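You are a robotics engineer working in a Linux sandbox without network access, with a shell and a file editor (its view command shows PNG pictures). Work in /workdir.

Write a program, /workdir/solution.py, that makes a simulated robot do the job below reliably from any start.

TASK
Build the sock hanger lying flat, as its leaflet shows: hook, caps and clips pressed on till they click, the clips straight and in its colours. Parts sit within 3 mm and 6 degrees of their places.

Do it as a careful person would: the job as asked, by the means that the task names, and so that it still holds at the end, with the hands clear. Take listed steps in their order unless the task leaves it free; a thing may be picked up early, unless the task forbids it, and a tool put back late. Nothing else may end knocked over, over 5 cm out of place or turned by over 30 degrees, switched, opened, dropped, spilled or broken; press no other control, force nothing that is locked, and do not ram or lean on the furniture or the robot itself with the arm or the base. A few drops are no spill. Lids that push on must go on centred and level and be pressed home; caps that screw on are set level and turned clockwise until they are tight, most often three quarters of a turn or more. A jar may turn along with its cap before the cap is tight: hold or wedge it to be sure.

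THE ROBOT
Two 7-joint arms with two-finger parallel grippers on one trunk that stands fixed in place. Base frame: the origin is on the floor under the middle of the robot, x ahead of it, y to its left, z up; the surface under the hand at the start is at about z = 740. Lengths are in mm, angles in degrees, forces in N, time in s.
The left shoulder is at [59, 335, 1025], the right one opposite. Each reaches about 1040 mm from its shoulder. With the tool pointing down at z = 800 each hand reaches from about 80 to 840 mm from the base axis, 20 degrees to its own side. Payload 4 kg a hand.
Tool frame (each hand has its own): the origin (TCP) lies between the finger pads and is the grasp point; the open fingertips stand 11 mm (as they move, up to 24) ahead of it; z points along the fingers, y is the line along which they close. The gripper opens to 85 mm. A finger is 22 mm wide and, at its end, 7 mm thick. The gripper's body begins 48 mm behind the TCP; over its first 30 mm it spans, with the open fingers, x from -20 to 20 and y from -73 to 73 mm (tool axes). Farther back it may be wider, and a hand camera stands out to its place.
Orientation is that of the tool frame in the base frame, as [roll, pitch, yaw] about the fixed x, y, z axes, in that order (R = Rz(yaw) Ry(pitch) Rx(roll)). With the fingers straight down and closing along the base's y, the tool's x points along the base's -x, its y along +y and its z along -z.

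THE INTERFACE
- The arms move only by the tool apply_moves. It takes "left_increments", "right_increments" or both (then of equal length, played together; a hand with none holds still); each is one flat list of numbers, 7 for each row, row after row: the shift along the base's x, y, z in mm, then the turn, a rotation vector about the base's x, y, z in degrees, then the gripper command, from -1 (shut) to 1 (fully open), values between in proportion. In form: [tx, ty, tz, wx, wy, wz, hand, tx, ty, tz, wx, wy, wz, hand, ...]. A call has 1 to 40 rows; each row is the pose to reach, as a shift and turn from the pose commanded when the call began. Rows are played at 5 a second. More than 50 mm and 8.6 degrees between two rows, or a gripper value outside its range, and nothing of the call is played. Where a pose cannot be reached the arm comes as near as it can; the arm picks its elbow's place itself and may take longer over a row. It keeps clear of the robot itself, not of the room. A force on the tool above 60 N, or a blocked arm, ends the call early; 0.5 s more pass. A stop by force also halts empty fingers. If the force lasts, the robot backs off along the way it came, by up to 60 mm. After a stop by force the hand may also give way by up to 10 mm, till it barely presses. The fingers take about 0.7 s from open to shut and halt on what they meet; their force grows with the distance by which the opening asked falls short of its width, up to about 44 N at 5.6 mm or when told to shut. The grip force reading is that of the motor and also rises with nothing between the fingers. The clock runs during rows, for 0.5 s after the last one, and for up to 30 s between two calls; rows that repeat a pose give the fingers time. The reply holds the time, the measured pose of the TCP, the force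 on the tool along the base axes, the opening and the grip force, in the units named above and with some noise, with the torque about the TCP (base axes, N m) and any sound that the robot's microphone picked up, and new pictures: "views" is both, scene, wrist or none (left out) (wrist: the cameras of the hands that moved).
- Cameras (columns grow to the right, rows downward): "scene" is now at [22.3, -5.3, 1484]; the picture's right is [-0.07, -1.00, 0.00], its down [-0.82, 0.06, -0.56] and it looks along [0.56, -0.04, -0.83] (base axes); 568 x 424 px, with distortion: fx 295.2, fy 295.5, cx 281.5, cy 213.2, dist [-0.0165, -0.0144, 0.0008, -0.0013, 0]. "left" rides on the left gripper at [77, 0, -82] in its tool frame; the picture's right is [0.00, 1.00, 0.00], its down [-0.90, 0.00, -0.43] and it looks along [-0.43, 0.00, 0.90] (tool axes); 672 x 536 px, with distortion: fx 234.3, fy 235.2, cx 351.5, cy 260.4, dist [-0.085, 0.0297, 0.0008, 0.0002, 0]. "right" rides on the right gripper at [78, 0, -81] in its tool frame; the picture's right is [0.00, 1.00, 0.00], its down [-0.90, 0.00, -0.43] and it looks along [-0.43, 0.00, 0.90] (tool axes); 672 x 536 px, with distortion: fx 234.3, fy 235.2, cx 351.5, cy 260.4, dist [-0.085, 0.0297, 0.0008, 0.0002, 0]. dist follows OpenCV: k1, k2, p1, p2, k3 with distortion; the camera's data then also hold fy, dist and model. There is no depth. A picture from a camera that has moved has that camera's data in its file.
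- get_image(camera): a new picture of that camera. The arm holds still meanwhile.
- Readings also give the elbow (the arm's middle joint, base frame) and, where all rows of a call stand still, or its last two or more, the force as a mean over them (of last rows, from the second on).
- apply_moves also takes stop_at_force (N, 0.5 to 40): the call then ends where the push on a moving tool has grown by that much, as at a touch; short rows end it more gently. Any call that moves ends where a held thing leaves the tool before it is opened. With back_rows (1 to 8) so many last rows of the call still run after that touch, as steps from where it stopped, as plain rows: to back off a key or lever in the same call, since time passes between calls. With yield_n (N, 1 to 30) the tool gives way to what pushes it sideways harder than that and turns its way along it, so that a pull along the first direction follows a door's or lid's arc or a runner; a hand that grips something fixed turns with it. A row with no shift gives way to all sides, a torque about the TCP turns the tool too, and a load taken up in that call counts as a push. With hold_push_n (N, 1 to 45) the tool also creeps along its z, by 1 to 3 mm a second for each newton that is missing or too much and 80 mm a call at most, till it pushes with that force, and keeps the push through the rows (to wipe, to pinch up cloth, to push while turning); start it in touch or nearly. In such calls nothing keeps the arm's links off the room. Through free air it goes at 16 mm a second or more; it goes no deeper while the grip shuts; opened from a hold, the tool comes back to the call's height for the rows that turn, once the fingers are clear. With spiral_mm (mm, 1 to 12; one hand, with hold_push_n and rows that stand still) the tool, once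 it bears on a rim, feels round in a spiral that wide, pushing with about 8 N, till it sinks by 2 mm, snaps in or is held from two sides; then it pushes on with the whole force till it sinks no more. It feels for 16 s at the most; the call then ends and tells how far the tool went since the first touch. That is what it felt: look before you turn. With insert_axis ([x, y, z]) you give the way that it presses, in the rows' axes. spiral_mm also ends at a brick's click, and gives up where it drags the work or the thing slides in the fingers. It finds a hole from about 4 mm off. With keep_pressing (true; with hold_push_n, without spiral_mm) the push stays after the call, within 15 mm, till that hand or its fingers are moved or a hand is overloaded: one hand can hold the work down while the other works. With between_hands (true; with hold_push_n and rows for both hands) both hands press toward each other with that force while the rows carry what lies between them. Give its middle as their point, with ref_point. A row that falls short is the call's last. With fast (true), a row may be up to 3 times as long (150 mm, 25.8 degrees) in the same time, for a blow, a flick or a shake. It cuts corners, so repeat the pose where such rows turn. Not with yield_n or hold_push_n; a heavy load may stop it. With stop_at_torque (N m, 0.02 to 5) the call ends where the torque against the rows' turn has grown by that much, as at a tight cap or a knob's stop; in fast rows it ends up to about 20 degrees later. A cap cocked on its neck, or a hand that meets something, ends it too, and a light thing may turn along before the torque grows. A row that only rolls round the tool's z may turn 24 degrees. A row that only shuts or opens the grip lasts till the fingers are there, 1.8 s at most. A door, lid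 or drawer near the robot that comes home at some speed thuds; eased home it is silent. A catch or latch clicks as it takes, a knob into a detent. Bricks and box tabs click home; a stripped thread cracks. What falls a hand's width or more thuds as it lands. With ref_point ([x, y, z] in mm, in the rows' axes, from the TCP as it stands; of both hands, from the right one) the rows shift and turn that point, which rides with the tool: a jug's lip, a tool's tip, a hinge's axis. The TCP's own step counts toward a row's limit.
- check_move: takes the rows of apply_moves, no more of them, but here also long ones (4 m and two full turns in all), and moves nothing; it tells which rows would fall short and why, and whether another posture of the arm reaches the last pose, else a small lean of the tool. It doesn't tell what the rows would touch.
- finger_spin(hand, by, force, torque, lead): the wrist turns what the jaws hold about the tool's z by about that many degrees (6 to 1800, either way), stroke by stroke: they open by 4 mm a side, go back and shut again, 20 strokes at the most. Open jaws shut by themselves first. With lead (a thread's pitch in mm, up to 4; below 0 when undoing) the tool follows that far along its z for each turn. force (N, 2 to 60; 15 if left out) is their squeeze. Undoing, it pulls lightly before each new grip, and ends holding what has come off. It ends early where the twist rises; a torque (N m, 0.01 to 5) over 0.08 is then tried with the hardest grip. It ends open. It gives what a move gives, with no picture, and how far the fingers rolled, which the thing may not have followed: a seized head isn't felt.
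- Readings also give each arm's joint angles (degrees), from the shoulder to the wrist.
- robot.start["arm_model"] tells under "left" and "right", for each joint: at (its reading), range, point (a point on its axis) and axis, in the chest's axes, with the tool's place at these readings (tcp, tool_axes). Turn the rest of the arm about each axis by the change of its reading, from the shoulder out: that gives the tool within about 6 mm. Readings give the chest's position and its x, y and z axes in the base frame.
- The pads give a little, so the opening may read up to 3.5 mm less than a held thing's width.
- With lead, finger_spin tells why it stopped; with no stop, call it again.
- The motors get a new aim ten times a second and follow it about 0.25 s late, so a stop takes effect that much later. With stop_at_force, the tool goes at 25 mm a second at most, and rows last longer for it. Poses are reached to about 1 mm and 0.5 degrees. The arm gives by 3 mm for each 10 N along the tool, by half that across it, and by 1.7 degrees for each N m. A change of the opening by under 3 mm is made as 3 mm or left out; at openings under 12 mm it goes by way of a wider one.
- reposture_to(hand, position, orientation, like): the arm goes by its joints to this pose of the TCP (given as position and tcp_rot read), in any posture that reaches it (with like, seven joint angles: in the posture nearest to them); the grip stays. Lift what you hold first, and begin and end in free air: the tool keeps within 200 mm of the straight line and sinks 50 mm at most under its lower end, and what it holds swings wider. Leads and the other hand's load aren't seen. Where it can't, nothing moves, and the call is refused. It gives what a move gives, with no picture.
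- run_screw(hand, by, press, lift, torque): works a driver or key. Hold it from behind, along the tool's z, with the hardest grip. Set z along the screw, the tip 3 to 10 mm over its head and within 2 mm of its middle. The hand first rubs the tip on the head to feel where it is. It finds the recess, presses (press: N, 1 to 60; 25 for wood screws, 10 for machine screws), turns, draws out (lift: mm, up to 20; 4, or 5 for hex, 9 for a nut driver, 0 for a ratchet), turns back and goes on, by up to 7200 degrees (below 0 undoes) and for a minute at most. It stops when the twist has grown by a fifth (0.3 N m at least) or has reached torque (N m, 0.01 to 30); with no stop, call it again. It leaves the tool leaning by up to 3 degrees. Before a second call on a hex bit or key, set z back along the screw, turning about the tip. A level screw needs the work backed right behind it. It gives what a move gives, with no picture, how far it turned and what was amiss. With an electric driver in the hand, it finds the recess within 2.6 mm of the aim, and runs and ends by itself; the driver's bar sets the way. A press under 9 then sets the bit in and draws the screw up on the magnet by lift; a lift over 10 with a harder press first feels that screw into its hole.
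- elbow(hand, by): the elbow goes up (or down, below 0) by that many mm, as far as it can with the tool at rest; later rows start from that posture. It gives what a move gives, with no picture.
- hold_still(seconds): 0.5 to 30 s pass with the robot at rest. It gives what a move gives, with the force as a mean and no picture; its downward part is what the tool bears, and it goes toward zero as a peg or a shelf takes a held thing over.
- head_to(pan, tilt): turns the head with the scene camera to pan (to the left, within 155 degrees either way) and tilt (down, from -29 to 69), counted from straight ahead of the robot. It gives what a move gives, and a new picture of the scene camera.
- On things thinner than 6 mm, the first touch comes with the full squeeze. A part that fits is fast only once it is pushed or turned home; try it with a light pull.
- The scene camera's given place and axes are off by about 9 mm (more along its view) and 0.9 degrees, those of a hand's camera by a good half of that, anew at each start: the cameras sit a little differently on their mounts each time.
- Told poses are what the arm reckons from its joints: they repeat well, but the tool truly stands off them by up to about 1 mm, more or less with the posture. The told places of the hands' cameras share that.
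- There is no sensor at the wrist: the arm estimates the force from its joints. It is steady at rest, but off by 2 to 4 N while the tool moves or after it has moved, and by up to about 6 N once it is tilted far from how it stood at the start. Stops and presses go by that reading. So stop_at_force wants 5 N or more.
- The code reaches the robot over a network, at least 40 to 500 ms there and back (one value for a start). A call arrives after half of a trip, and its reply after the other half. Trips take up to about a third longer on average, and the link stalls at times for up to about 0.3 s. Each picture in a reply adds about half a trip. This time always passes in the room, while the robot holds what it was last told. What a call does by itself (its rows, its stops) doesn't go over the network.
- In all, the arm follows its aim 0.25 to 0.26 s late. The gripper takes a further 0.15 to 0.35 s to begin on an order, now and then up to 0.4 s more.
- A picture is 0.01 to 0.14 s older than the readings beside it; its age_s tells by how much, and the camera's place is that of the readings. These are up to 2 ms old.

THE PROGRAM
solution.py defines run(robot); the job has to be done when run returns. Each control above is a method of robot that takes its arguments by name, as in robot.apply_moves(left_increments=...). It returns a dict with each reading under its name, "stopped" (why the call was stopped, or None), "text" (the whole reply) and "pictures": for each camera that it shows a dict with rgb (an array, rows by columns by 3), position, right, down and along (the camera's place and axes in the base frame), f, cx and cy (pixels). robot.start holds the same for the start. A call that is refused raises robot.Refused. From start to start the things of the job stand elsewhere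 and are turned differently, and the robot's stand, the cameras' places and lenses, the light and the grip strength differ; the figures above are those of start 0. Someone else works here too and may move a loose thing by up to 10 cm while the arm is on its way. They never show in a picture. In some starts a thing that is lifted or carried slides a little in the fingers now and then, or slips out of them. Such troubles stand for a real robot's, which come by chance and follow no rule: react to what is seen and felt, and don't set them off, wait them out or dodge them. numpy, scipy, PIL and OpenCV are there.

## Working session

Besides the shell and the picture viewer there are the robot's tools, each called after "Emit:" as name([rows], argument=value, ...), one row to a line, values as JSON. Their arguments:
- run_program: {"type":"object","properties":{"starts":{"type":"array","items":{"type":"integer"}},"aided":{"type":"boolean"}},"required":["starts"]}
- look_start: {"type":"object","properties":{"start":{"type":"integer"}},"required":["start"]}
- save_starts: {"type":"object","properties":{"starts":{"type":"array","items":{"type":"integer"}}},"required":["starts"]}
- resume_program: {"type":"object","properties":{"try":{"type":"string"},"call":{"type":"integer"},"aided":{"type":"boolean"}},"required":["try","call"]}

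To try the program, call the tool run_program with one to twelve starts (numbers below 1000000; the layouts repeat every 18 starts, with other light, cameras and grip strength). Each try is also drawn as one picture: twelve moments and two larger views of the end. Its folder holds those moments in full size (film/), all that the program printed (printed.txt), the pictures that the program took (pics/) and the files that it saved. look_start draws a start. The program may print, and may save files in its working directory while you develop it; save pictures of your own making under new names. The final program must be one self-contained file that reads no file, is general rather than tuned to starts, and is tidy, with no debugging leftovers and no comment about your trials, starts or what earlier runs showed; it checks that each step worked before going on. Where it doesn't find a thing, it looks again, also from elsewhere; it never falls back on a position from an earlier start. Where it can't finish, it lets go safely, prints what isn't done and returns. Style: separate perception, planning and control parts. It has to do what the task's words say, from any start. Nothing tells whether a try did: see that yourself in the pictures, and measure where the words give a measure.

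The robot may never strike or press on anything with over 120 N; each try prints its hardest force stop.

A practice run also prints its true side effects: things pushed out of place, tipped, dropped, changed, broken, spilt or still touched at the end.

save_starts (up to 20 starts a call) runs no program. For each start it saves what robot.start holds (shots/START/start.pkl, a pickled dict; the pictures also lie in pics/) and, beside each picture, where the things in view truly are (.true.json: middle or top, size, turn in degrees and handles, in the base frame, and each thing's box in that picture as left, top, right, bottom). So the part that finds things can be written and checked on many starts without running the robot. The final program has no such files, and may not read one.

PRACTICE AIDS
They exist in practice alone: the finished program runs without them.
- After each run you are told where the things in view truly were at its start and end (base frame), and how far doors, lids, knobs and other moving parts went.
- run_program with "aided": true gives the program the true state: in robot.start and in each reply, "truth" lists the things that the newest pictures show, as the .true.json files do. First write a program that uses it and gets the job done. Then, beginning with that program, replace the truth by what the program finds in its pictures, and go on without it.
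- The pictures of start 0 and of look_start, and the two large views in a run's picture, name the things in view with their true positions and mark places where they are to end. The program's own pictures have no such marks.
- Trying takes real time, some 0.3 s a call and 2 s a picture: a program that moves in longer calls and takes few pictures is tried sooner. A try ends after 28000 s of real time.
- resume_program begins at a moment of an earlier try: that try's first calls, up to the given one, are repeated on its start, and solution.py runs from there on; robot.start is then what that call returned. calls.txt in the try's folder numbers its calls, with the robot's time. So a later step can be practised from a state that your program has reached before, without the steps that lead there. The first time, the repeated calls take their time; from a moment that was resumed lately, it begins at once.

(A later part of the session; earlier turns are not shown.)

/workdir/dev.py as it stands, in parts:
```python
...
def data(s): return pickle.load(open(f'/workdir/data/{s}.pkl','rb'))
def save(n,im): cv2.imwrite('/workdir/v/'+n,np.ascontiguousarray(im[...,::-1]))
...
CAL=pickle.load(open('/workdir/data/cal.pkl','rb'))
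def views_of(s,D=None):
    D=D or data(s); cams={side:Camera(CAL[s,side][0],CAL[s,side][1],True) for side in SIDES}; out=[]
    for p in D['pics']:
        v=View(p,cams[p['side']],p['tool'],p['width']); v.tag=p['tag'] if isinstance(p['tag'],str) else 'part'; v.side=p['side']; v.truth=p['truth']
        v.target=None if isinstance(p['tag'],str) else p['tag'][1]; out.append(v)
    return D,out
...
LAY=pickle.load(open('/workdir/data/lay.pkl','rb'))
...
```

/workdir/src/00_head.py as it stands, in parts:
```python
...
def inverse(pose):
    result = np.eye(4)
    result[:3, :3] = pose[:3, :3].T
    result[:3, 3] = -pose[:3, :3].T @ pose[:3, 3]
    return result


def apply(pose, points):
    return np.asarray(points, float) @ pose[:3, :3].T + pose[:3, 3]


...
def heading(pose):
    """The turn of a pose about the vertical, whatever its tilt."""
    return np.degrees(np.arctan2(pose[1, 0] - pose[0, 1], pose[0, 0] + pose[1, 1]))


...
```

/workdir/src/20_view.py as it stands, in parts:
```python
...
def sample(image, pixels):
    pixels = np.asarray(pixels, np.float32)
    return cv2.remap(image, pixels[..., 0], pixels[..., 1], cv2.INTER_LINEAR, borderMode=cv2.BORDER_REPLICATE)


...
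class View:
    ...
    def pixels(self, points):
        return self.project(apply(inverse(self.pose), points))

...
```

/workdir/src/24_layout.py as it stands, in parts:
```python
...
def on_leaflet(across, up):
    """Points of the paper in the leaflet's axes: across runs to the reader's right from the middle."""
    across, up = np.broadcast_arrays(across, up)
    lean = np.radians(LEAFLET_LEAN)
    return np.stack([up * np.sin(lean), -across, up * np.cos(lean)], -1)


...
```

View /workdir/start0/pics/000_scene.png

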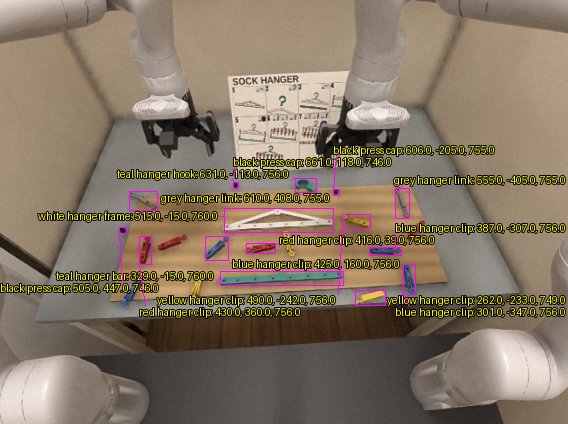

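```bash
cd /workdir && for r in 009_start0 010_start0; do echo == $r; sed -n '/^def main/,$p' runs/$r/solution.py | head -70; cat runs/$r/log.txt | sed 's/  */ /g; s/stopped in row//; s/: the force on the tool ch.*ged//; s/ T \[[^]]*\]//' | grep -vE '(830|900|860|790|800|787|1000)\. ?\] at' | cut -c1-170 | head -90; done
```

```text
== 009_start0
def main(a):
    home(a)
    for h,name,near,off,eye,slot,turn in (('left','red',[449,286],8,33.5,(-25.5,116.67),0),('right','yellow',[490,-242],-10,33.5,(-25.5,-70),0),('right','hook',[631,-113],0,0,None,0)):
        if name=='hook':
            a.go(h,[600,-130,830],DOWN); a.pic(h); a.go(h,[600,-170,830],rz(40)@DOWN); a.pic(h)
            a.go(h,[631,-113,830],rz(-53-90)@DOWN); a.pic(h)
            break
        a.go(h,[near[0]-30,near[1],900],DOWN)
        pick(a,h,name,near,off)
        a.go(h,[470,slot[1],860],DOWN)
        c,yaw=truth(a,h,'frame',[515,-15]); d=yaw+90; R=rz(d)@DOWN
        pin=c+u(d)*slot[0]+u(d+90)*slot[1]
        p=pin-u(d)*(eye-off)
        a.go(h,[p[0],p[1],800],R)
        for dx,dy in [(0,0),(0,-1),(0,1),(1,0),(-1,0),(1,-1),(-1,-1),(1,1),(-1,1)]:
            P('off',dx,dy)
            q=p+u(d)*dx+u(d+90)*dy
            a.go(h,[q[0],q[1],787],R,step=5)
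            o=a.go(h,[q[0],q[1],772],R,step=1,stop_at_force=8); a.pic(h)
            if o[h+'_position'][2]<782: break
        push(a,h,35,2.5); a.pic(h)
        a.go(h,d=[0,0,14]);a.go(h,d=[0,0,5]); truth(a,h,name,pin);truth(a,h,'frame',pin); a.go(h,d=[0,0,-15],stop_at_force=6);
        a.go(h,w=34); a.go(h,d=[0,0,60],hold=1); a.pic(h)
        truth(a,h,name,pin)
        a.go(h,[450,330 if h=='left' else -330,1000],DOWN)
l [ 449.3 330.4 1000.3] at [450.1, 329.2, 999.8] F [-0.9, 2.0, 0.9] w 85.2 
r [ 449.6 -329.9 1000.3] at [450.2, -329.0, 999.6] F [-2.6, -0.3, 0.4] w 85.2 
truth red hanger clip [449.0, 286.0, 756.0] -157.0 0
truth red hanger clip [449.0, 286.0, 756.0] -157.0 0
l [452.1 278.6 774.5] at [452.8, 278.8, 775.0] F [-1.8, 0.1, 1.0] w 36.0 
l [452.8 278.8 775. ] at [452.7, 278.8, 775.4] F [-2.0, 0.0, 1.3] w 18.4 
truth white hanger frame [515.0, -15.0, 760.0] -90.0 0
off 0 0
l [464. 101.7 772. ] at [464.5, 101.4, 776.9] F [-0.9, 1.6, 2.9] w 18.4  15 (left hand) 
l [464.5 101.4 774.4] at [464.6, 101.3, 776.8] F [-1.7, 2.0, 6.1] w 18.4 
l [464.6 101.3 774.3] at [464.7, 101.1, 776.6] F [-3.5, 3.8, 11.4] w 18.4 
l [464.7 101.1 774.1] at [464.8, 101.0, 776.5] F [-4.7, 3.5, 14.6] w 18.4 
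l [464.8 101. 774. ] at [465.3, 101.0, 776.1] F [-6.3, 4.5, 20.2] w 18.4 
l [465.3 101. 773.6] at [465.5, 100.9, 776.1] F [-7.1, 5.1, 24.1] w 18.4 
l [465.5 100.9 773.6] at [465.6, 100.7, 776.0] F [-8.2, 5.6, 28.2] w 18.4 
l [465.6 100.7 773.5] at [465.8, 100.6, 776.0] F [-9.4, 6.7, 34.4] w 18.4 
l [465.8 100.6 773.5] at [466.0, 100.3, 775.9] F [-9.1, 5.8, 37.4] w 18.4 
l [466. 100.3 789.9] at [466.1, 100.4, 776.2] F [-1.2, 1.9, 11.7] w 18.4 
l [466.1 100.4 781.2] at [465.0, 101.1, 776.7] F [-0.8, -0.2, 1.4] w 18.4 
truth red hanger clip [456.0, 101.0, 757.0] -90.0 0
truth white hanger frame [516.0, -14.0, 761.0] -90.0 0
l [465. 101.1 761.7] at [464.9, 101.0, 776.8] F [-1.8, 1.1, 3.6] w 18.4  1 (left hand) 
l [464.9 101. 776.8] at [465.0, 100.9, 776.7] F [-1.5, 0.8, 2.0] w 33.7 
l [465. 100.9 836.7] at [464.5, 101.0, 836.7] F [-0.6, 0.0, 0.5] w 33.7 
truth red hanger clip [457.0, 101.0, 757.0] -90.0 1
truth yellow hanger clip [490.0, -242.0, 756.0] -25.0 0
truth yellow hanger clip [490.0, -242.0, 756.0] -25.0 0
r [ 485.8 -251.1 774.5] at [486.0, -251.6, 774.4] F [-2.1, -0.8, 1.8] w 36.0 
r [ 486. -251.6 774.4] at [485.9, -251.6, 774.5] F [-2.0, -0.8, 1.9] w 17.2 
truth white hanger frame [516.0, -14.0, 760.0] -90.0 0
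off 0 0
r [447. -84. 772.] at [447.2, -83.5, 775.5] F [-5.0, 0.4, 7.4] w 17.2 
r [447.2 -83.5 773. ] at [447.3, -83.3, 775.1] F [-6.2, -0.8, 12.7] w 17.2 
r [447.3 -83.3 772.6] at [447.4, -83.3, 775.1] F [-7.3, -1.6, 17.3] w 17.2 
r [447.4 -83.3 772.6] at [447.5, -83.3, 775.1] F [-8.1, -0.8, 21.0] w 17.2 
r [447.5 -83.3 772.6] at [447.6, -83.2, 775.1] F [-9.5, -1.7, 27.1] w 17.2 
r [447.6 -83.2 772.6] at [447.7, -83.1, 775.0] F [-9.1, -2.5, 30.7] w 17.2 
r [447.7 -83.1 772.5] at [447.9, -82.8, 774.4] F [-10.5, -3.4, 35.9] w 17.2 ['heard: snap']
r [447.9 -82.8 788.4] at [448.0, -82.8, 774.6] F [-3.1, 1.8, 6.2] w 17.2 
r [448. -82.8 779.6] at [447.0, -83.8, 775.6] F [-3.6, 2.1, -0.6] w 17.2 
truth yellow hanger clip [457.0, -84.0, 757.0] -91.0 1
truth white hanger frame [516.0, -15.0, 761.0] -89.0 0
r [447. -83.8 760.6] at [447.6, -83.4, 774.8] F [-3.8, 0.7, 1.3] w 17.2  1 (right hand) 
r [447.6 -83.4 774.8] at [447.3, -83.5, 774.6] F [-3.1, 1.3, -0.4] w 33.7 
r [447.3 -83.5 834.6] at [447.5, -83.1, 834.8] F [-1.8, 0.1, 0.0] w 33.7 
truth yellow hanger clip [458.0, -83.0, 756.0] -91.0 0
== 010_start0
def main(a):
    home(a)
    h='left'
    R=ry(-15)@DOWN
    a.go(h,[520,60,800],R)
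    C=np.zeros(3); p0=a.pose(h)[0]
    def rows(*pts,**k):
        r=[]
        for p in pts: r+=[*p,0,0,0,1]
        o=a.call('apply_moves',left_increments=[float(x) for x in r],**k)
        C[:]+=pts[-1]
        P(pts[-1],len(pts),'err',(np.array(o['left_position'])-p0-C).round(1),o['left_tcp_rot'],o['left_contact_force'],o['t'])
    for i in range(5): rows([0,0,5],[0,0,5],[0,0,2],[0,0,0])
    for d in ([.3,0],[.3,0],[.3,0],[0,.3],[0,.3],[0,.3],[-.3,-.3],[-.3,-.3]): rows([*d,5],[*d,5],[*d,2],[*d,0])
    for i in range(8): rows([0,0,-1])
    for i in range(5): rows([.3,0,0])
    for i in range(5): rows([0,-.3,0])
    for i in range(3): rows([0,0,0],[0,0,0],[0,0,0],[0,0,0],[0,0,0])
    for i in range(4): rows([0,0,15],[0,0,15],[0,0,5],[0,0,2],[0,0,0],[0,0,0],[0,0,0])
    a.go(h,[480,150,900],rz(130)@DOWN); P(a.last['left_joint angles'],a.last['left_elbow'],a.last['t'])
    o=a.call('elbow',hand=h,by=200); P(o['text'])
    a.go(h,R=DOWN); P(a.last['left_joint angles'],a.last['left_elbow'],a.last['t'])
    o=a.call('elbow',hand=h,by=200); P(o['text'])
l [ 449.7 330.3 1000.2] at [450.1, 329.9, 1000.0] F [-0.5, 1.3, 1.1] w 85.2 
r [ 449.7 -330. 999.4] at [450.0, -329.2, 999.8] F [-3.4, -0.3, -0.5] w 85.2 
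[0, 0, 0] 4 err [-0.6 0.2 0.8] [-180.0, -14.8, 0.3] [-3.1, 0.4, 1.8] 16.0
[0, 0, 0] 4 err [-0.9 0.5 0.5] [-180.0, -14.8, 0.3] [-1.6, 2.9, -0.1] 17.4
[0, 0, 0] 4 err [-1. 0.4 0.1] [-180.0, -14.8, 0.3] [-1.0, 0.2, 4.7] 18.9
[0, 0, 0] 4 err [-1.3 0.7 -0.2] [-180.0, -14.8, 0.3] [-2.9, 0.5, 1.2] 20.3
[0, 0, 0] 4 err [-0.8 0.4 0. ] [-180.0, -14.8, 0.3] [0.2, 1.4, 1.7] 21.7
[0.3, 0, 0] 4 err [-0.3 0.3 0.3] [-180.0, -14.8, 0.3] [0.1, 1.2, 2.3] 23.1
[0.3, 0, 0] 4 err [-1.1 0.5 -0.2] [-180.0, -14.8, 0.3] [-1.3, -0.2, 2.4] 24.5
[0.3, 0, 0] 4 err [-0.6 -0.3 0.1] [-180.0, -14.8, 0.3] [0.1, 0.7, 2.8] 25.9
[0, 0.3, 0] 4 err [-0.7 0.2 0.5] [-180.0, -14.8, 0.3] [-0.3, 1.1, 1.5] 27.4
[0, 0.3, 0] 4 err [-0.8 0.5 0. ] [-180.0, -14.8, 0.3] [-0.7, 0.8, 1.3] 28.8
[0, 0.3, 0] 4 err [-1.2 0.5 0. ] [-180.0, -14.8, 0.3] [-2.7, 1.3, 0.2] 30.2
[-0.3, -0.3, 0] 4 err [-0.8 0.2 0.1] [-180.0, -14.8, 0.3] [-1.7, 0.3, 1.7] 31.6
[-0.3, -0.3, 0] 4 err [-0.7 0.5 -0.5] [-180.0, -14.8, 0.3] [-1.0, 0.9, 0.9] 33.0
[0, 0, -1] 1 err [-0.7 0.5 0.7] [-180.0, -14.8, 0.3] [-1.1, 1.0, 0.9] 33.8
[0, 0, -1] 1 err [-1. 0.4 0.7] [-180.0, -14.8, 0.3] [-2.0, 2.0, 1.6] 34.6
[0, 0, -1] 1 err [-0.6 0.6 0.8] [-180.0, -14.8, 0.3] [-1.3, 3.3, 1.5] 35.5
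[0, 0, -1] 1 err [-1. 0.7 0.4] [-180.0, -14.8, 0.3] [-1.2, -1.4, 0.8] 36.3
[0, 0, -1] 1 err [-0.9 0.6 0.5] [-180.0, -14.8, 0.3] [-2.8, 0.1, 2.3] 37.1
[0, 0, -1] 1 err [-1.1 0.7 0.4] [-179.9, -14.8, 0.3] [-0.4, 0.7, 0.0] 37.9
[0, 0, -1] 1 err [-1. 0.6 0.4] [-179.9, -14.8, 0.3] [-1.4, -0.2, 1.2] 38.7
[0, 0, -1] 1 err [-1.2 0.6 0.1] [-179.9, -14.8, 0.3] [-0.8, -0.3, 3.6] 39.5
[0.3, 0, 0] 1 err [-1.5 0.5 0.3] [-180.0, -14.8, 0.3] [-0.9, -0.3, 3.6] 40.4
[0.3, 0, 0] 1 err [-0.6 0.5 0.5] [-180.0, -14.8, 0.3] [-1.6, 2.1, 2.6] 41.2
[0.3, 0, 0] 1 err [-1. 0.6 0.3] [-180.0, -14.8, 0.3] [-1.6, 2.1, 2.7] 42.0
[0.3, 0, 0] 1 err [-1.3 0.5 0.4] [-180.0, -14.8, 0.3] [-1.7, 2.1, 2.6] 42.8
[0.3, 0, 0] 1 err [-1.6 0.5 0.4] [-180.0, -14.8, 0.3] [-1.6, 2.1, 2.6] 43.6
[0, -0.3, 0] 1 err [-1.6 0.8 0.4] [-180.0, -14.8, 0.3] [-1.5, 2.1, 2.6] 44.4
[0, -0.3, 0] 1 err [-0.7 -0.1 0.4] [-180.0, -14.8, 0.3] [-1.6, 0.9, 2.7] 45.2
[0, -0.3, 0] 1 err [-0.8 0.3 0.4] [-180.0, -14.8, 0.3] [-1.5, 1.1, 2.6] 46.1
[0, -0.3, 0] 1 err [-0.7 0.6 0.4] [-180.0, -14.8, 0.3] [-1.6, 1.0, 2.7] 46.9
[0, -0.3, 0] 1 err [-0.7 -0.1 0.5] [-180.0, -14.8, 0.3] [-1.7, 1.5, 2.0] 47.7
[0, 0, 0] 5 err [-0.7 -0. 0.4] [-180.0, -14.8, 0.3] [-1.8, 1.5, 2.0] 49.3
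[0, 0, 0] 5 err [-0.7 -0. 0.4] [-180.0, -14.8, 0.3] [-1.7, 1.4, 2.1] 50.9
[0, 0, 0] 5 err [-0.7 -0. 0.4] [-180.0, -14.8, 0.3] [-1.8, 1.4, 2.0] 52.5
[0, 0, 0] 7 err [-1.2 0.4 0. ] [-179.9, -14.8, 0.3] [0.6, 2.5, 1.5] 54.6
[0, 0, 0] 7 err [-1.1 0.8 0.3] [-180.0, -14.8, 0.3] [-2.6, 0.6, 0.8] 56.6
[0, 0, 0] 7 err [-1. 0.3 0. ] [-180.0, -14.8, 0.3] [-0.1, 1.6, 1.5] 58.6
[0, 0, 0] 7 err [-1. 0.3 -0.3] [-179.9, -14.8, 0.3] [-0.2, -0.3, 0.8] 60.6
[45.6, 31.0, 33.5, 98.1, -19.6, 56.7, -135.2] [218.1, 176.9, 1384.2] 64.6
t: 65.9
left_position: [480.0, 150.1, 900.4]
left_tcp_rot: [179.7, -0.1, 129.9]
left_contact_force: [-0.8, 1.4, 1.0]
left_wrist_torque: [-0.32, 0.08, 0.23]
left_width: 85.2
left_grasp_force: 0.0
left_joint angles: [38.4, 29.5, 22.3, 97.8, -12.7, 55.3, -141.3]
left_elbow: [228.1, 205.0, 1390.0]
left hand out of reach, approached as far as the arm can: row 1
right_position: [449.8, -329.9, 1000.2]
right_tcp_rot: [180.0, 0.1, 0.1]
right_contact_force: [-2.8, 1.8, -0.3]
right_wrist_torque: [-0.23, -0.38, 0.03]
right_width: 85.2
right_grasp_force: 0.0
right_joint angles: [-5.4, 14.2, -6.6, 99.0, 1.8, 67.0, -1.6]
right_elbow: [162.1, -344.8, 1433.0]
chest position: [0.0, -0.1, 1025.0]
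chest axes: [[1.0, 0.0, 0.0], [0.0, 1.0, 0.0], [0.0, 0.0, 1.0]]
head pan, tilt: [-3.8, 55.7]
l [480. 150.1 900.4] at [480.1, 150.1, 900.2] F [-0.9, 0.3, 1.2] w 85.2 
[15.3, 29.6, -11.7, 96.6, 7.4, 54.8, -29.5] [261.1, 281.1, 1391.0] 69.9
t: 70.8
left_position: [480.0, 150.1, 900.2]
left_tcp_rot: [-179.7, 0.0, -0.1]
left_contact_force: [-0.8, 0.2, 0.6]
left_wrist_torque: [-0.06, -0.16, 0.17]
left_width: 85.2
left_grasp_force: 0.0
left_joint angles: [15.3, 29.5, -11.6, 96.6, 7.3, 54.7, -29.7]
left_elbow: [260.0, 280.9, 1391.9]
left hand out of reach, approached as far as the arm can: row 1
right_position: [449.8, -329.9, 1000.1]
right_tcp_rot: [180.0, 0.1, 0.1]
right_contact_force: [-2.9, 1.8, -0.2]
right_wrist_torque: [-0.24, -0.39, 0.03]
right_width: 85.2
right_grasp_force: 0.0
right_joint angles: [-5.4, 14.2, -6.6, 99.0, 1.8, 67.0, -1.6]
right_elbow: [162.1, -344.8, 1433.0]
chest position: [0.0, -0.1, 1025.0]
chest axes: [[1.0, 0.0, 0.0], [0.0, 1.0, 0.0], [0.0, 0.0, 1.0]]
head pan, tilt: [-3.8, 55.7]
```

```bash
cd /workdir && for r in 011_start0 012_start0; do echo == $r; sed -n '/^def main/,$p' runs/$r/solution.py | head -50; cat runs/$r/log.txt | sed 's/  */ /g; s/stopped in row//; s/: the force on the tool ch.*ged//; s/ T \[[^]]*\]//' | grep -vE '(830|900|860|790|800|787|1000)\. ?\] at' | cut -c1-150 | head -50; done; head -8 runs/013_start0/calls.txt; ls runs/013_start0/pics | head -40 | tr '\n' ' '; ls v
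```

```text
== 011_start0
swivel 0 1.4 t: 2.6
left home [ 380.1 280.7 1000. ] [ 13.9 -7.5 1.1 126.2 6.8 42.1 -17.5] pred err 10.5 sw -0.0 t: 9.1
True
== 012_start0
swivel 0 1.4 t: 2.6
left home [ 380.1 280.7 1000. ] [ 13.9 -7.5 1.1 126.2 6.8 42.1 -17.5] pred err 10.5 sw -0.0 t: 9.1
True
right home [ 380.3 -279.9 1000.4] [-21.5 -8.2 -29.1 125.7 -2. 41.5 -6.9] pred err 1.2 sw 7.0 t: 15.5
True
right park [ 249.7 -358.7 1000.2] [-27.1 -13.7 -13.4 126.4 -3.6 66.6 15.7] pred err 1.3 sw 6.0 t: 17.1
cannot look left survey
left survey lean 0 [375.1 265. 975.2] [ 14.8 -5.3 -2. 129.5 9.3 37.2 -23.6] pred err 0.5 sw -0.0 t: 18.1
left cal lean 0 [484.4 -67.4 925.3] [ 50. 44.9 4.6 62.2 6.3 76.4 -108.4] pred err 13.1 sw -2.0 t: 21.8
left cal lean 0 [452.9 -15. 965.4] [ 38.8 28.7 -10.3 85.1 14.2 61. -54.3] pred err 0.7 sw 6.0 t: 24.9
left cal lean 0 [494.1 43.3 925.4] [ 9.4 33.6 -32.5 90.4 15.5 52.7 25.1] pred err 0.8 sw 19.0 t: 27.5
left cal lean 0 [455.6 47.1 882.7] [ 2.3 29.1 -29.1 114.8 -12.9 20. -12.5] pred err 1.0 sw 15.0 t: 30.7
left cal lean 0 [439.6 -15. 833.6] [ 62. 35.6 15.8 105.8 12.7 27.5 -61. ] pred err 5.2 sw -9.0 t: 32.7
left cal lean 0 [384.2 -13.8 863.9] [ 99.9 37.7 42.6 121.7 45.3 17.1 -110.1] pred err 18.9 sw -24.0 t: 34.9
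swivel 12 11.8 t: 38.6
left leaflet lean 0 [570.5 65.2 888.5] [ 41.6 40.6 -7.9 123.3 122.5 53.7 -160.8] pred err 1.4 sw 6.0 t: 40.2
left [415.2 134.7 900.3] [ 1. 22.8 -44.2 119. 42.1 39.8 -73.2] pred err 18.6 sw 18.0 t: 42.8
left ('part', {'name': 'blue hanger clip', 'centre': [425.0, 160.0, 756.0], 'size': [18.0, 82.0, 14.0], 'yaw': -135.0, 'tilt': 0, 'foot_top_z': [749.0
swivel 0 0.9 t: 50.6
left ('part', {'name': 'red hanger clip', 'centre': [449.0, 286.0, 756.0], 'size': [18.0, 82.0, 14.0], 'yaw': -157.0, 'tilt': 0, 'foot_top_z': [749.0,
cannot look left ('part', {'name': 'red hanger clip', 'centre': [430.0, 360.0, 756.0], 'size': [18.0, 82.0, 14.0], 'yaw': -90.0, 'tilt': 0, 'foot_top_
cannot look left ('part', {'name': 'red hanger clip', 'centre': [430.0, 360.0, 756.0], 'size': [18.0, 82.0, 14.0], 'yaw': -90.0, 'tilt': 0, 'foot_top_
left ('part', {'name': 'black press cap', 'centre': [505.0, 447.0, 746.0], 'size': [16.0, 16.0, 12.0], 'yaw': 147.0, 'tilt': 180, 'foot_top_z': [740.0
left ('part', {'name': 'grey hanger link', 'centre': [610.0, 408.0, 755.0], 'size': [18.0, 114.0, 13.0], 'yaw': -35.0, 'tilt': 0, 'foot_top_z': [749.0
swivel 0 -1.1 t: 63.5
left ('part', {'name': 'black press cap', 'centre': [661.0, 118.0, 746.0], 'size': [16.0, 16.0, 12.0], 'yaw': -161.0, 'tilt': 180, 'foot_top_z': [740.
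left ('part', {'name': 'red hanger clip', 'centre': [416.0, 39.0, 756.0], 'size': [18.0, 82.0, 14.0], 'yaw': 10.0, 'tilt': 0, 'foot_top_z': [749.0, 76
swivel 0 1.9 t: 74.6
left [407.8 91. 900.5] [ 29. 20.2 4.4 114.3 -22. 39. 71.3] pred err 2.5 sw -1.0 t: 75.7
left park [ 249.6 360.3 1000.5] [ 20. -15.3 22. 127.2 6.1 67.2 -1.2] pred err 3.5 sw 9.0 t: 78.8
cannot look right survey
right survey lean 0 [ 374.9 -294.9 975.8] [-22.6 -6.4 -28.3 129.5 -1.5 36.7 -5.2] pred err 1.1 sw 5.0 t: 80.3
right cal lean 0 [483.8 38.7 925.3] [ 37. 43.2 -18.5 68.2 22.7 75.1 -118. ] pred err 15.5 sw -14.0 t: 83.9
right cal lean 0 [453.4 -15. 966.4] [ 18.6 30.2 -37.8 89.2 29.5 62.7 -64.3] pred err 1.5 sw -21.0 t: 86.3
right cal lean 0 [493.9 -72.3 926. ] [ -8.5 41.8 -59.8 92.3 35.9 58.9 11.6] pred err 0.4 sw -39.0 t: 89.0
swivel 0 -0.9 t: 92.6
right cal lean 0 [455.4 -76.1 882.8] [ 18.5 24.5 -1.6 117.6 -45.4 27.1 20.7] pred err 3.2 sw -1.0 t: 95.6
right cal lean 0 [439.7 -15.8 834.5] [ 75.4 37.3 38.7 111.5 -19.2 24.2 -29.7] pred err 1.3 sw 22.0 t: 97.4
swivel 0 0.7 t: 101.1
right cal lean 0 [384.5 -15.6 864.2] [ 99.7 35.8 44.1 127.4 60.7 13.5 -123.5] pred err 3.2 sw 24.0 t: 102.5
swivel 24 24.3 t: 103.6
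right leaflet lean 0 [570.7 -95.7 889.1] [ 11.6 50.7 -46.5 126.3 125.8 77.6 -145.9] pred err 134.9 sw -35.0 t: 109.0
swivel 0 -2.9 t: 112.0
right [ 415.4 -164.8 899.9] [ 2.8 18.7 -34.9 121.7 34.9 35.1 -62.4] pred err 20.5 sw -12.0 t: 114.8
right ('part', {'name': 'yellow hanger clip', 'centre': [490.0, -242.0, 756.0], 'size': [18.0, 82.0, 14.0], 'yaw': -25.0, 'tilt': 0, 'foot_top_z': [74
swivel 0 -0.3 t: 122.1
right ('part', {'name': 'blue hanger clip', 'centre': [387.0, -307.0, 756.0], 'size': [18.0, 82.0, 14.0], 'yaw': 175.0, 'tilt': 0, 'foot_top_z': [749.
cannot look right ('part', {'name': 'blue hanger clip', 'centre': [301.0, -347.0, 756.0], 'size': [18.0, 82.0, 14.0], 'yaw': 85.0, 'tilt': 0, 'foot_to
cannot look right ('part', {'name': 'blue hanger clip', 'centre': [301.0, -347.0, 756.0], 'size': [18.0, 82.0, 14.0], 'yaw': 85.0, 'tilt': 0, 'foot_to
cannot look right ('part', {'name': 'yellow hanger clip', 'centre': [262.0, -233.0, 749.0], 'size': [18.0, 82.0, 14.0], 'yaw': -78.0, 'tilt': 90, 'foo
1 5.0 s apply_moves
2 6.2 s apply_moves
3 6.3 s get_image
4 11.5 s apply_moves
5 12.7 s apply_moves
6 12.8 s get_image
7 14.4 s apply_moves
8 15.8 s apply_moves
000_left.json 000_left.png 000_right.json 000_right.png 000_scene.json 000_scene.png 004_left.json 004_left.png 008_right.json 008_right.png 011_left.json 011_left.png 014_left.json 014_left.png 016_left.json 016_left.png 019_left.json 019_left.png 021_left.json 021_left.png 024_left.json 024_left.png 026_left.json 026_left.png 028_left.json 028_left.png 032_left.json 032_left.png 034_left.json 034_left.png 038_left.json 038_left.png 040_left.json 040_left.png 043_left.json 043_left.png 047_left.json 047_left.png 052_right.json 052_right.png a.png
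b.png
ov.png
ov2.png
```

```bash
cd /workdir && for r in 006_start0 007_start0 008_start0; do echo == $r; sed -n '/^def main/,$p' runs/$r/solution.py | head -50; cat runs/$r/log.txt | sed 's/  */ /g; s/stopped in row//; s/: the force on the tool ch.*ged//; s/ T \[[^]]*\]//' | grep -vE '(830|900|860|790|800|787|1000)\. ?\] at' | cut -c1-130 | head -34; done
```

```text
== 006_start0
def main(a):
    home(a); h='left'
    a.go(h,[460,-15,809],DOWN); a.go(h,[450,-15,900])
    for name,near,off,slot,mode in (('red',[416,39],8,120,0),('blue',[425,160],-12,72,1)):
        c,yaw=truth(a,h,name,near); d=yaw+90
        p=c+u(d)*off; R=rz(d)@DOWN
        a.go(h,[p[0],p[1],830],R,w=36)
        c,yaw=truth(a,h,name,near); d=yaw+90
        p=c+u(d)*off; R=rz(d)@DOWN
        a.go(h,[p[0],p[1],800],R,w=36)
        a.go(h,[p[0],p[1],774.5],R,step=10); a.pic(h)
        a.go(h,w=0); a.pic(h); 
        a.go(h,[p[0],p[1],830],R); a.pic(h)
        a.go(h,[500,50,860],DOWN)
        c,yaw=truth(a,h,'frame',[515,-15]); d=yaw+90; R=rz(d)@DOWN
        pin=c-u(d)*25.5+u(d+90)*slot
        p=pin-u(d)*(33.5-off)
        a.go(h,[p[0],p[1],800],R); a.pic(h)
        for dx,dy in ([(0,4),(0,3),(0,2),(0,1),(0,0),(1,0),(-1,0),(0,-1)] if mode==0 else [(3,0),(2,0),(1,0),(0,0),(-1,0),(0,1),(0,-1)]):
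            P('off',dx,dy)
            q=p+u(d)*dx+u(d+90)*dy
            a.go(h,[q[0],q[1],786],R,step=5)
            o=a.go(h,[q[0],q[1],774],R,step=1,stop_at_force=6); a.pic(h)
            if o[h+'_position'][2]<777: break
        for i in range(8):
            a.go(h,d=[0,0,-1.5],hold=2)
            if a.last[h+'_contact_force'][2]>35: break
        a.pic(h)
        a.go(h,d=[0,0,4],hold=2); a.pic(h)
        a.go(h,w=34); a.go(h,d=[0,0,40]); a.pic(h)
        truth(a,h,name,pin)
        a.go(h,[450,50,900])
l [ 449.3 330.4 1000.3] at [450.1, 329.2, 999.8] F [-0.9, 2.0, 0.9] w 85.2 
r [ 449.3 -329.8 999.6] at [449.8, -329.7, 1000.1] F [-2.4, 0.4, 0.5] w 85.2 
l [460. -15. 809.] at [460.4, -14.2, 809.9] F [-2.6, 1.0, -0.5] w 85.2 
truth red hanger clip [416.0, 39.0, 756.0] 10.0 0
truth red hanger clip [416.0, 39.0, 756.0] 10.0 0
l [414.6 46.9 774.5] at [414.2, 47.5, 774.5] F [-1.7, 2.0, 1.7] w 36.0 
l [414.2 47.5 774.5] at [414.5, 47.5, 774.9] F [-1.7, 1.7, 1.7] w 18.4 
truth white hanger frame [515.0, -15.0, 760.0] -90.0 0
off 0 4
l [464. 109. 786.] at [464.6, 108.3, 785.2] F [-0.7, 0.8, 1.1] w 18.4 
l [464. 109. 774.] at [464.2, 108.4, 783.2] F [-1.4, 1.6, 2.5] w 18.4  7 (left hand) 
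off 0 3
l [464. 108. 786.] at [464.3, 108.6, 785.7] F [-2.1, -0.7, 0.6] w 18.4 
l [464. 108. 774.] at [464.4, 108.4, 783.0] F [-1.2, 0.2, 0.2] w 18.4  7 (left hand) 
off 0 2
l [464. 107. 786.] at [463.4, 106.9, 785.8] F [-0.7, -0.7, -0.9] w 18.4 
l [464. 107. 774.] at [463.6, 106.7, 783.3] F [-1.9, 1.1, 2.4] w 18.4  6 (left hand) 
off 0 1
l [464. 106. 786.] at [464.1, 106.7, 785.4] F [-1.1, -0.2, 1.4] w 18.4 
l [464. 106. 774.] at [464.2, 106.2, 783.3] F [-2.6, 0.9, 2.3] w 18.4  7 (left hand) 
off 0 0
l [464. 105. 786.] at [464.3, 104.4, 785.8] F [-2.3, 2.1, 2.1] w 18.4 
l [464. 105. 774.] at [463.8, 104.4, 783.1] F [-2.0, 2.4, 0.4] w 18.4  8 (left hand) 
off 1 0
l [465. 105. 786.] at [465.4, 105.4, 785.8] F [-0.3, -1.2, 1.0] w 18.4 
l [465. 105. 774.] at [465.1, 105.2, 783.0] F [-0.6, 0.4, 4.5] w 18.4  5 (left hand) 
off -1 0
l [463. 105. 786.] at [462.8, 105.0, 786.5] F [-0.3, 1.5, 1.5] w 18.4 
l [463. 105. 774.] at [463.4, 105.4, 783.2] F [-1.2, 1.9, 2.7] w 18.4  8 (left hand) 
off 0 -1
l [464. 104. 786.] at [463.8, 103.7, 785.5] F [0.4, 1.0, 0.4] w 18.4 
l [464. 104. 774.] at [464.1, 103.4, 782.8] F [-0.8, 0.7, 0.9] w 18.4  7 (left hand) 
l [464.1 103.4 781.3] at [464.1, 103.3, 783.0] F [0.0, 1.8, 3.9] w 18.4 
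l [464.1 103.3 781.5] at [464.1, 103.3, 782.9] F [-1.0, 2.6, 7.4] w 18.4 
== 007_start0
def main(a):
    home(a); h='left'
    a.go(h,[450,-15,900])
    for name,near,off,slot in (('blue',[425,160],8,70),):
        pick(a,h,name,near,off)
        a.go(h,[470,50,860],DOWN)
        c,yaw=truth(a,h,'frame',[515,-15]); d=yaw+90; R=rz(d)@DOWN
        pin=c-u(d)*25.5+u(d+90)*slot
        p=pin-u(d)*(33.5-off)
        a.go(h,[p[0],p[1],800],R)
        for dx,dy in [(0,0),(1,0),(-1,0),(0,1),(0,-1)]:
            P('off',dx,dy)
            q=p+u(d)*dx+u(d+90)*dy
            a.go(h,[q[0],q[1],786],R,step=5)
            o=a.go(h,[q[0],q[1],774],R,step=1,stop_at_force=8); a.pic(h)
            if o[h+'_position'][2]<782: break
        push(a,h,25); a.pic(h)
        a.go(h,w=34); a.go(h,d=[0,0,40],hold=1); a.pic(h)
        truth(a,h,name,pin)
        P('press')
        a.go(h,[pin[0],pin[1],800],R,w=8,hold=3); a.pic(h)
        a.go(h,[pin[0],pin[1],789],R)
        push(a,h,45); a.pic(h)
        a.go(h,[pin[0],pin[1],830],R); a.go(h,w=36)
        P('pull')
        a.go(h,[p[0],p[1],800],R); a.go(h,[p[0],p[1],774.5],R,step=10); a.go(h,w=0); a.go(h,d=[0,0,6]);
        truth(a,h,'frame',pin); truth(a,h,name,pin)
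        a.go(h,[p[0],p[1],774.5],R,step=10); a.go(h,w=36); a.go(h,d=[0,0,80])
    h='right'; a.go('left',[450,330,1000])
    a.go(h,[550,-200,900])
    pick(a,h,'cap',[606,-205],0,None,z=777)
    a.go(h,[470,-150,860],DOWN)
    c,yaw=truth(a,h,'frame',[515,-15]); d=yaw+90; R=rz(d)@DOWN
    p=c-u(d)*25.5-u(d+90)*152
    a.go(h,[p[0],p[1],815],R); a.pic(h)
    for dx,dy in [(0,0),(1,0),(-1,0),(0,1),(0,-1)]:
        P('off',dx,dy)
        q=p+u(d)*dx+u(d+90)*dy
        a.go(h,[q[0],q[1],804],R,step=5)
        o=a.go(h,[q[0],q[1],790],R,step=1,stop_at_force=8); a.pic(h)
        if o[h+'_position'][2]<798.5: break
    push(a,h,40); a.pic(h)
    a.go(h,d=[0,0,10]); a.go(h,w=34); a.go(h,d=[0,0,40],hold=1);  truth(a,h,'cap',p)
l [ 449.7 330.3 1000.2] at [450.1, 329.9, 1000.0] F [-0.5, 1.3, 1.1] w 85.2 
r [ 449.2 -330.6 1000.1] at [449.6, -329.3, 1000.0] F [-2.4, 0.5, 0.1] w 85.2 
truth blue hanger clip [425.0, 160.0, 756.0] -135.0 0
truth blue hanger clip [425.0, 160.0, 756.0] -135.0 0
l [430.7 154.3 774.5] at [431.3, 154.0, 775.2] F [-1.9, -0.1, 0.4] w 36.0 
l [431.3 154. 775.2] at [431.3, 153.9, 775.2] F [-2.5, -0.3, 0.1] w 18.4 
truth white hanger frame [515.0, -15.0, 760.0] -90.0 0
off 0 0
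l [464. 55. 786.] at [464.0, 55.5, 787.9] F [-0.1, 0.1, 5.3] w 18.4 
l [464. 55. 774.] at [464.1, 53.8, 779.3] F [-1.0, 1.9, 3.0] w 18.4  14 (left hand) 
l [464.1 53.8 777.3] at [464.2, 54.1, 779.2] F [-1.7, 0.7, 5.8] w 18.4 
l [464.2 54.1 777.2] at [464.3, 54.2, 779.1] F [-3.1, 1.2, 9.9] w 18.4 
l [464.3 54.2 777.1] at [464.3, 54.1, 779.1] F [-2.7, 1.7, 13.3] w 18.4 
l [464.3 54.1 777.1] at [464.4, 54.1, 779.0] F [-3.8, 2.6, 17.2] w 18.4 
l [464.4 54.1 777. ] at [464.5, 54.0, 779.0] F [-4.8, 3.1, 20.8] w 18.4 
l [464.5 54. 777. ] at [465.0, 53.8, 778.8] F [-5.3, 3.9, 24.4] w 18.4 
l [465. 53.8 776.8] at [465.9, 53.3, 778.6] F [-4.5, 3.8, 27.1] w 18.4 
l [465.9 53.3 778.6] at [466.7, 53.7, 778.8] F [-3.1, 0.7, 0.1] w 33.7 
l [466.7 53.7 818.8] at [463.5, 54.4, 805.2] F [-1.9, 0.1, -0.1] w 33.7 
truth blue hanger clip [459.0, 53.0, 763.0] -90.0 10
press
l [489.5 55. 789. ] at [489.2, 54.6, 791.1] F [-2.4, 0.7, 2.9] w 7.7 
l [489.2 54.6 789.1] at [489.2, 54.6, 791.0] F [-3.1, 2.0, 6.5] w 7.7 
l [489.2 54.6 789. ] at [489.3, 54.5, 790.9] F [-3.9, 2.7, 10.3] w 7.7 
l [489.3 54.5 788.9] at [489.5, 54.4, 790.8] F [-4.7, 3.4, 14.0] w 7.7 
l [489.5 54.4 788.8] at [489.8, 54.5, 790.9] F [-5.4, 3.8, 17.8] w 7.7 
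l [489.8 54.5 788.9] at [490.1, 54.4, 790.8] F [-6.3, 3.4, 21.3] w 7.7 
l [490.1 54.4 788.8] at [490.2, 54.3, 790.8] F [-5.9, 3.9, 24.4] w 7.7 
l [490.2 54.3 788.8] at [490.3, 54.3, 790.7] F [-6.9, 4.7, 28.1] w 8.0 
l [490.3 54.3 788.7] at [490.4, 54.0, 790.5] F [-7.7, 5.2, 31.6] w 8.0 
l [490.4 54. 788.5] at [490.7, 53.8, 790.5] F [-8.5, 5.9, 35.4] w 8.3 
l [490.7 53.8 788.5] at [491.3, 53.5, 790.3] F [-9.5, 6.6, 38.9] w 8.3 
l [491.3 53.5 788.3] at [491.4, 53.4, 790.2] F [-9.2, 7.2, 42.2] w 8.3 
l [491.4 53.4 788.2] at [491.6, 53.3, 790.2] F [-10.1, 6.6, 45.4] w 8.3 
== 008_start0
def main(a):
    home(a); h='left'
    a.go(h,[450,-15,900])
    for name,near,off,slot,mode in (('blue',[425,160],8,116.67,0),('red',[416,39],8,70,1),('yellow',[425,-40],8,23.33,2),('red',[449,286],8,-23.33,3)):
        a.go(h,[near[0]-30,near[1],900],DOWN)
        pick(a,h,name,near,off)
        a.go(h,[470,50,860],DOWN)
        c,yaw=truth(a,h,'frame',[515,-15]); d=yaw+90; R=rz(d)@DOWN
        pin=c-u(d)*25.5+u(d+90)*slot
        p=pin-u(d)*(33.5-off)
        a.go(h,[p[0],p[1],800],R)
        for dx,dy in {0:[(0,0),(1,0),(-1,0),(0,1),(0,-1)],1:[(0,2.5),(0,2),(0,1.5),(0,1),(0,.5),(0,0)],2:[(-2.5,0),(-2,0),(-1.5,0),(-1,0),(-.5,0),(0,0),(1,0)],3:[(2,2)]}[mode]:
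            P('off',dx,dy)
            q=p+u(d)*dx+u(d+90)*dy
            a.go(h,[q[0],q[1],787],R,step=5)
            if mode==3:
                o=a.go(h,hold_push_n=15,spiral_mm=4,hold=3); P(o['text'][:400]); break
            o=a.go(h,[q[0],q[1],772],R,step=1,stop_at_force=8); a.pic(h)
            if o[h+'_position'][2]<782: break
        if mode in(0,2): push(a,h,30,3); a.pic(h)
        a.go(h,w=34); a.go(h,d=[0,0,40],hold=1); a.pic(h)
        truth(a,h,name,pin)
        c,yaw=truth(a,h,'frame',[515,-15]); d=yaw+90; R=rz(d)@DOWN
        pin=c-u(d)*25.5+u(d+90)*slot
        if mode<2:
            P('press')
            a.go(h,[pin[0],pin[1],800],R,w=8,hold=3); a.pic(h)
            a.go(h,[pin[0],pin[1],789],R)
            push(a,h,40,4); a.pic(h)
            a.go(h,d=[0,0,60]); a.go(h,w=36);  truth(a,h,name,pin)
l [ 449.9 330.1 1000.3] at [450.0, 329.3, 999.6] F [-0.6, 1.9, 1.1] w 85.2 
r [ 449.2 -330.4 999.6] at [450.1, -329.5, 1000.3] F [-2.6, 0.4, -0.3] w 85.2 
truth blue hanger clip [425.0, 160.0, 756.0] -135.0 0
truth blue hanger clip [425.0, 160.0, 756.0] -135.0 0
l [430.7 154.3 774.5] at [430.7, 153.4, 775.4] F [0.4, 0.3, 0.5] w 36.0 
l [430.7 153.4 775.4] at [431.1, 153.9, 775.3] F [-0.4, 1.1, 1.9] w 18.4 
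truth white hanger frame [515.0, -15.0, 760.0] -90.0 0
off 0 0
l [464. 101.7 772. ] at [463.9, 102.1, 783.1] F [-1.3, 0.8, 2.1] w 18.4  10 (left hand) 
off 1 0
l [465. 101.7 772. ] at [464.6, 102.1, 783.0] F [-2.0, 0.7, 2.9] w 18.4  9 (left hand) 
off -1 0
l [463. 101.7 772. ] at [463.5, 102.1, 783.5] F [-2.3, 0.3, 1.0] w 18.4  9 (left hand) 
off 0 1
l [464. 102.7 772. ] at [464.1, 102.7, 783.1] F [-1.0, 0.7, 2.1] w 18.4  9 (left hand) 
off 0 -1
l [464. 100.7 772. ] at [463.7, 100.5, 775.5] F [-1.7, 0.1, 1.0] w 18.4  16 (left hand) 
l [463.7 100.5 772.5] at [463.8, 100.3, 775.4] F [-3.2, 1.0, 6.8] w 18.4 
l [463.8 100.3 772.4] at [463.9, 100.3, 775.4] F [-4.4, 1.9, 13.0] w 18.4 
l [463.9 100.3 772.4] at [464.0, 100.2, 775.3] F [-6.2, 3.2, 19.1] w 18.4 
l [464. 100.2 772.3] at [464.0, 100.1, 775.3] F [-7.8, 4.3, 25.2] w 18.4 
l [464. 100.1 772.3] at [464.2, 100.1, 775.0] F [-8.4, 5.4, 31.1] w 18.4 
l [464.2 100.1 775. ] at [464.1, 99.8, 775.0] F [0.4, 0.3, 0.5] w 33.7 
l [464.1 99.8 815. ] at [463.5, 100.5, 800.3] F [-1.8, 0.7, 1.3] w 33.7 
truth blue hanger clip [456.0, 100.0, 756.0] -90.0 0
truth white hanger frame [515.0, -15.0, 760.0] -90.0 0
press
l [489.5 101.7 789. ] at [489.8, 101.4, 789.4] F [-1.2, 2.3, 1.8] w 7.7 
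l [489.8 101.4 785.4] at [489.7, 101.6, 787.4] F [0.2, -0.4, 7.6] w 7.7 
l [489.7 101.6 783.4] at [489.8, 101.6, 787.3] F [-1.8, 0.9, 15.3] w 7.7 
l [489.8 101.6 783.3] at [489.9, 101.4, 787.2] F [-3.8, 2.1, 22.9] w 8.0 
l [489.9 101.4 783.2] at [490.1, 101.2, 787.1] F [-5.2, 2.9, 28.6] w 8.0 
l [490.1 101.2 783.1] at [490.2, 101.1, 787.0] F [-6.1, 3.1, 35.7] w 8.3 
l [490.2 101.1 783. ] at [490.6, 100.9, 786.8] F [-8.3, 4.2, 43.1] w 8.3 
```

View /workdir/runs/009_start0/film.png

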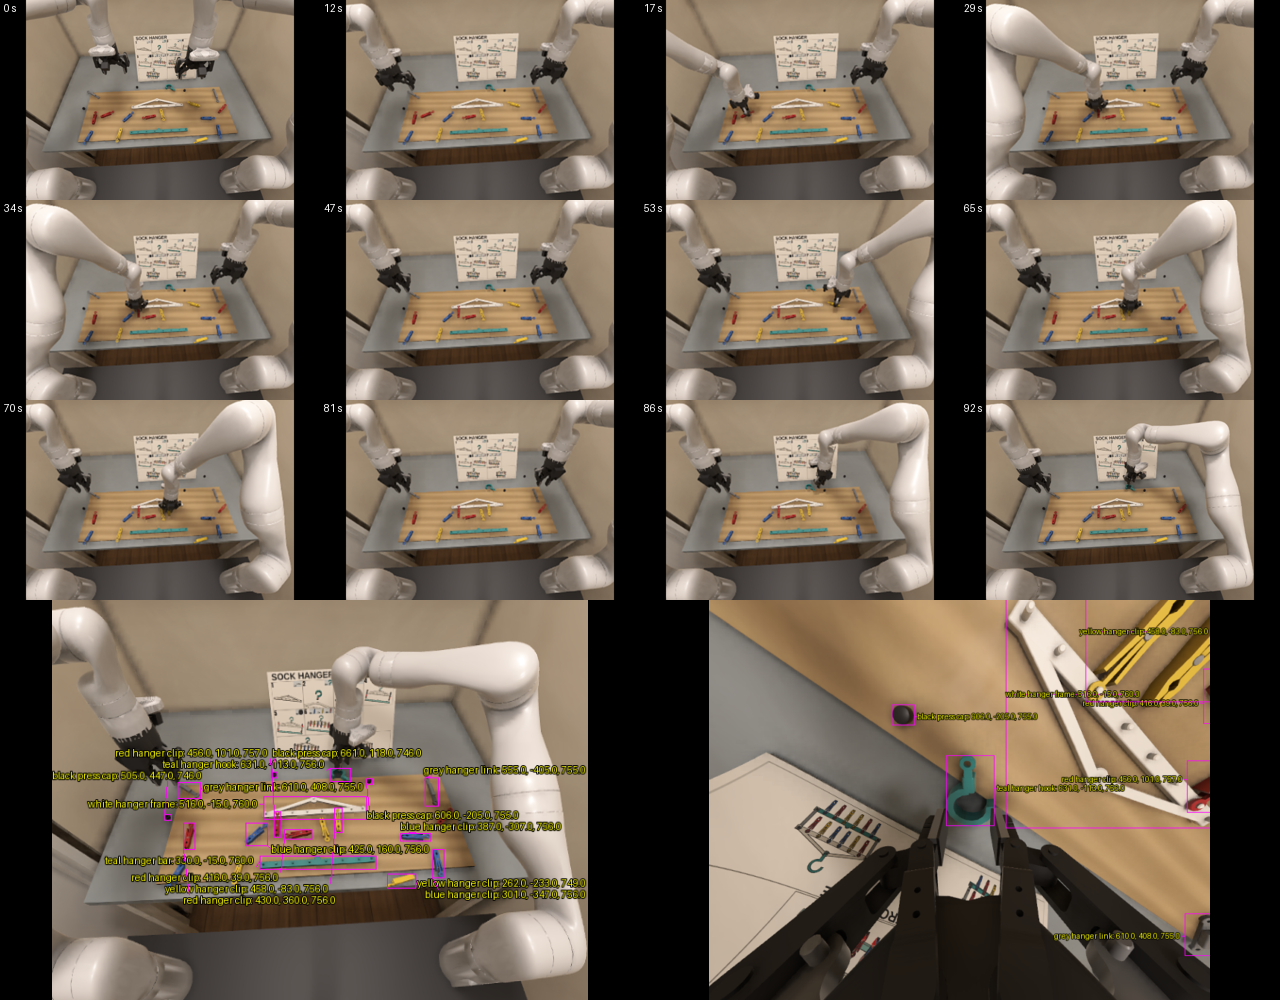

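```bash
cd /workdir && cat > t_tmp.py <<'E'
from dev import *
D,ws=views_of(0)
vs=[v for v in ws if v.tag=='leaflet']
print(len(vs),LAY[0])
lf=LAY[0][2]
ims=[]
for v in vs:
    across,up=np.meshgrid(np.arange(-215,215,.35),np.arange(200,-5,-.35))
    ims.append(sample(v.rgb,v.pixels(apply(lf,on_leaflet(across,up)))))
save('a.png',np.vstack(ims[:1]))
for s in range(18):
    D=data(s); B=LAY[s][0]
    print(s,'board',B[:2,3].round(),round(heading(B),1),'rim',LAY[s][1],'frame',(inverse(B)@CAL[s,'left'][2])[:2,3].round(),round(heading(CAL[s,'left'][2]),1),'leaf',(inverse(B)@LAY[s][2])[:2,3].round(),round(heading(LAY[s][2])), [ (np.round(apply(inverse(B),t['centre'])[:2]).tolist(),t['yaw']+90,t['tilt']) for t in D['things'] if 'bar' in t['name']])
E
python3 t_tmp.py
```

```text
2 (array([[  1.  ,  -0.  ,   0.  , 459.63],
       [  0.  ,   1.  ,   0.  , -15.48],
       [  0.  ,   0.  ,   1.  , 749.  ],
       [  0.  ,   0.  ,   0.  ,   1.  ]]), 39.0, array([[  1.  ,  -0.02,   0.  , 719.73],
       [  0.02,   1.  ,   0.  , -95.93],
       [  0.  ,   0.  ,   1.  , 740.  ],
       [  0.  ,   0.  ,   0.  ,   1.  ]]))
0 board [460. -15.] 0.0 rim 39.0 frame [30.  0.] 0.0 leaf [260. -81.] 1 [([-131.0, 1.0], 0.0, 0)]
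1 board [644.  85.] 0.7 rim 24.0 frame [30.  0.] 0.7 leaf [246. -43.] -2 [([-130.0, 0.0], 1.0, 0)]
2 board [560.  35.] -0.1 rim 39.0 frame [30. -0.] -0.1 leaf [283.   4.] -10 [([-131.0, -0.0], 0.0, 0)]
3 board [611.  85.] 0.1 rim 40.0 frame [30.  1.] 0.1 leaf [246.  90.] -3 [([-122.0, 39.0], 1.0, 0)]
4 board [561. -59.] 1.3 rim 41.0 frame [30. -0.] 1.3 leaf [237. -29.] 5 [([-150.0, 17.0], -14.0, 0)]
5 board [661. -67.] -0.0 rim 39.0 frame [29.  1.] 0.0 leaf [271. -11.] 1 [([-132.0, 2.0], 0.0, 0)]
6 board [660. -65.] 0.0 rim 41.0 frame [30.  1.] 0.0 leaf [234.   4.] 0 [([-201.0, 55.0], -1.0, 90)]
7 board [610.  35.] 0.0 rim 38.0 frame [29.  0.] 0.0 leaf [254. -26.] 11 [([-86.0, -33.0], 181.0, 0)]
8 board [559.  84.] -0.0 rim 39.0 frame [30.  0.] -0.0 leaf [268.  94.] 4 [([-130.0, 1.0], 0.0, 0)]
9 board [560.  35.] -0.0 rim 40.0 frame [30.  0.] 0.1 leaf [234.   6.] 0 [([-203.0, 41.0], 184.0, 0)]
10 board [610.  36.] 0.0 rim 39.0 frame [29. -1.] -0.1 leaf [259. 111.] -3 [([-131.0, -0.0], 0.0, 0)]
11 board [560. -66.] 0.2 rim 38.0 frame [30.  0.] 0.0 leaf [251.  71.] -3 [([-131.0, 1.0], 0.0, 0)]
12 board [611. -14.] 0.0 rim 39.0 frame [30. -1.] -0.0 leaf [260. -63.] -4 [([-132.0, -1.0], 0.0, 0)]
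13 board [ 611. -116.] 0.0 rim 39.0 frame [-22.  36.] 9.5 leaf [283.  34.] -7 [([-138.0, 45.0], 18.0, 0)]
14 board [659. -13.] 0.6 rim 39.0 frame [30. -0.] 0.6 leaf [245.  78.] -13 [([-187.0, 94.0], 174.0, 13)]
15 board [551. -38.] -0.0 rim 29.0 frame [-27.  23.] 4.4 leaf [287. -41.] 13 [([-131.0, -0.0], 0.0, 0)]
16 board [ 654. -112.] 0.2 rim 34.0 frame [29. -0.] 0.1 leaf [271. -37.] 8 [([-129.0, 1.0], 0.0, 0)]
17 board [610.  35.] 0.0 rim 39.0 frame [30. -0.] -0.0 leaf [232.  20.] 1 [([-113.0, -24.0], -15.0, 0)]
```

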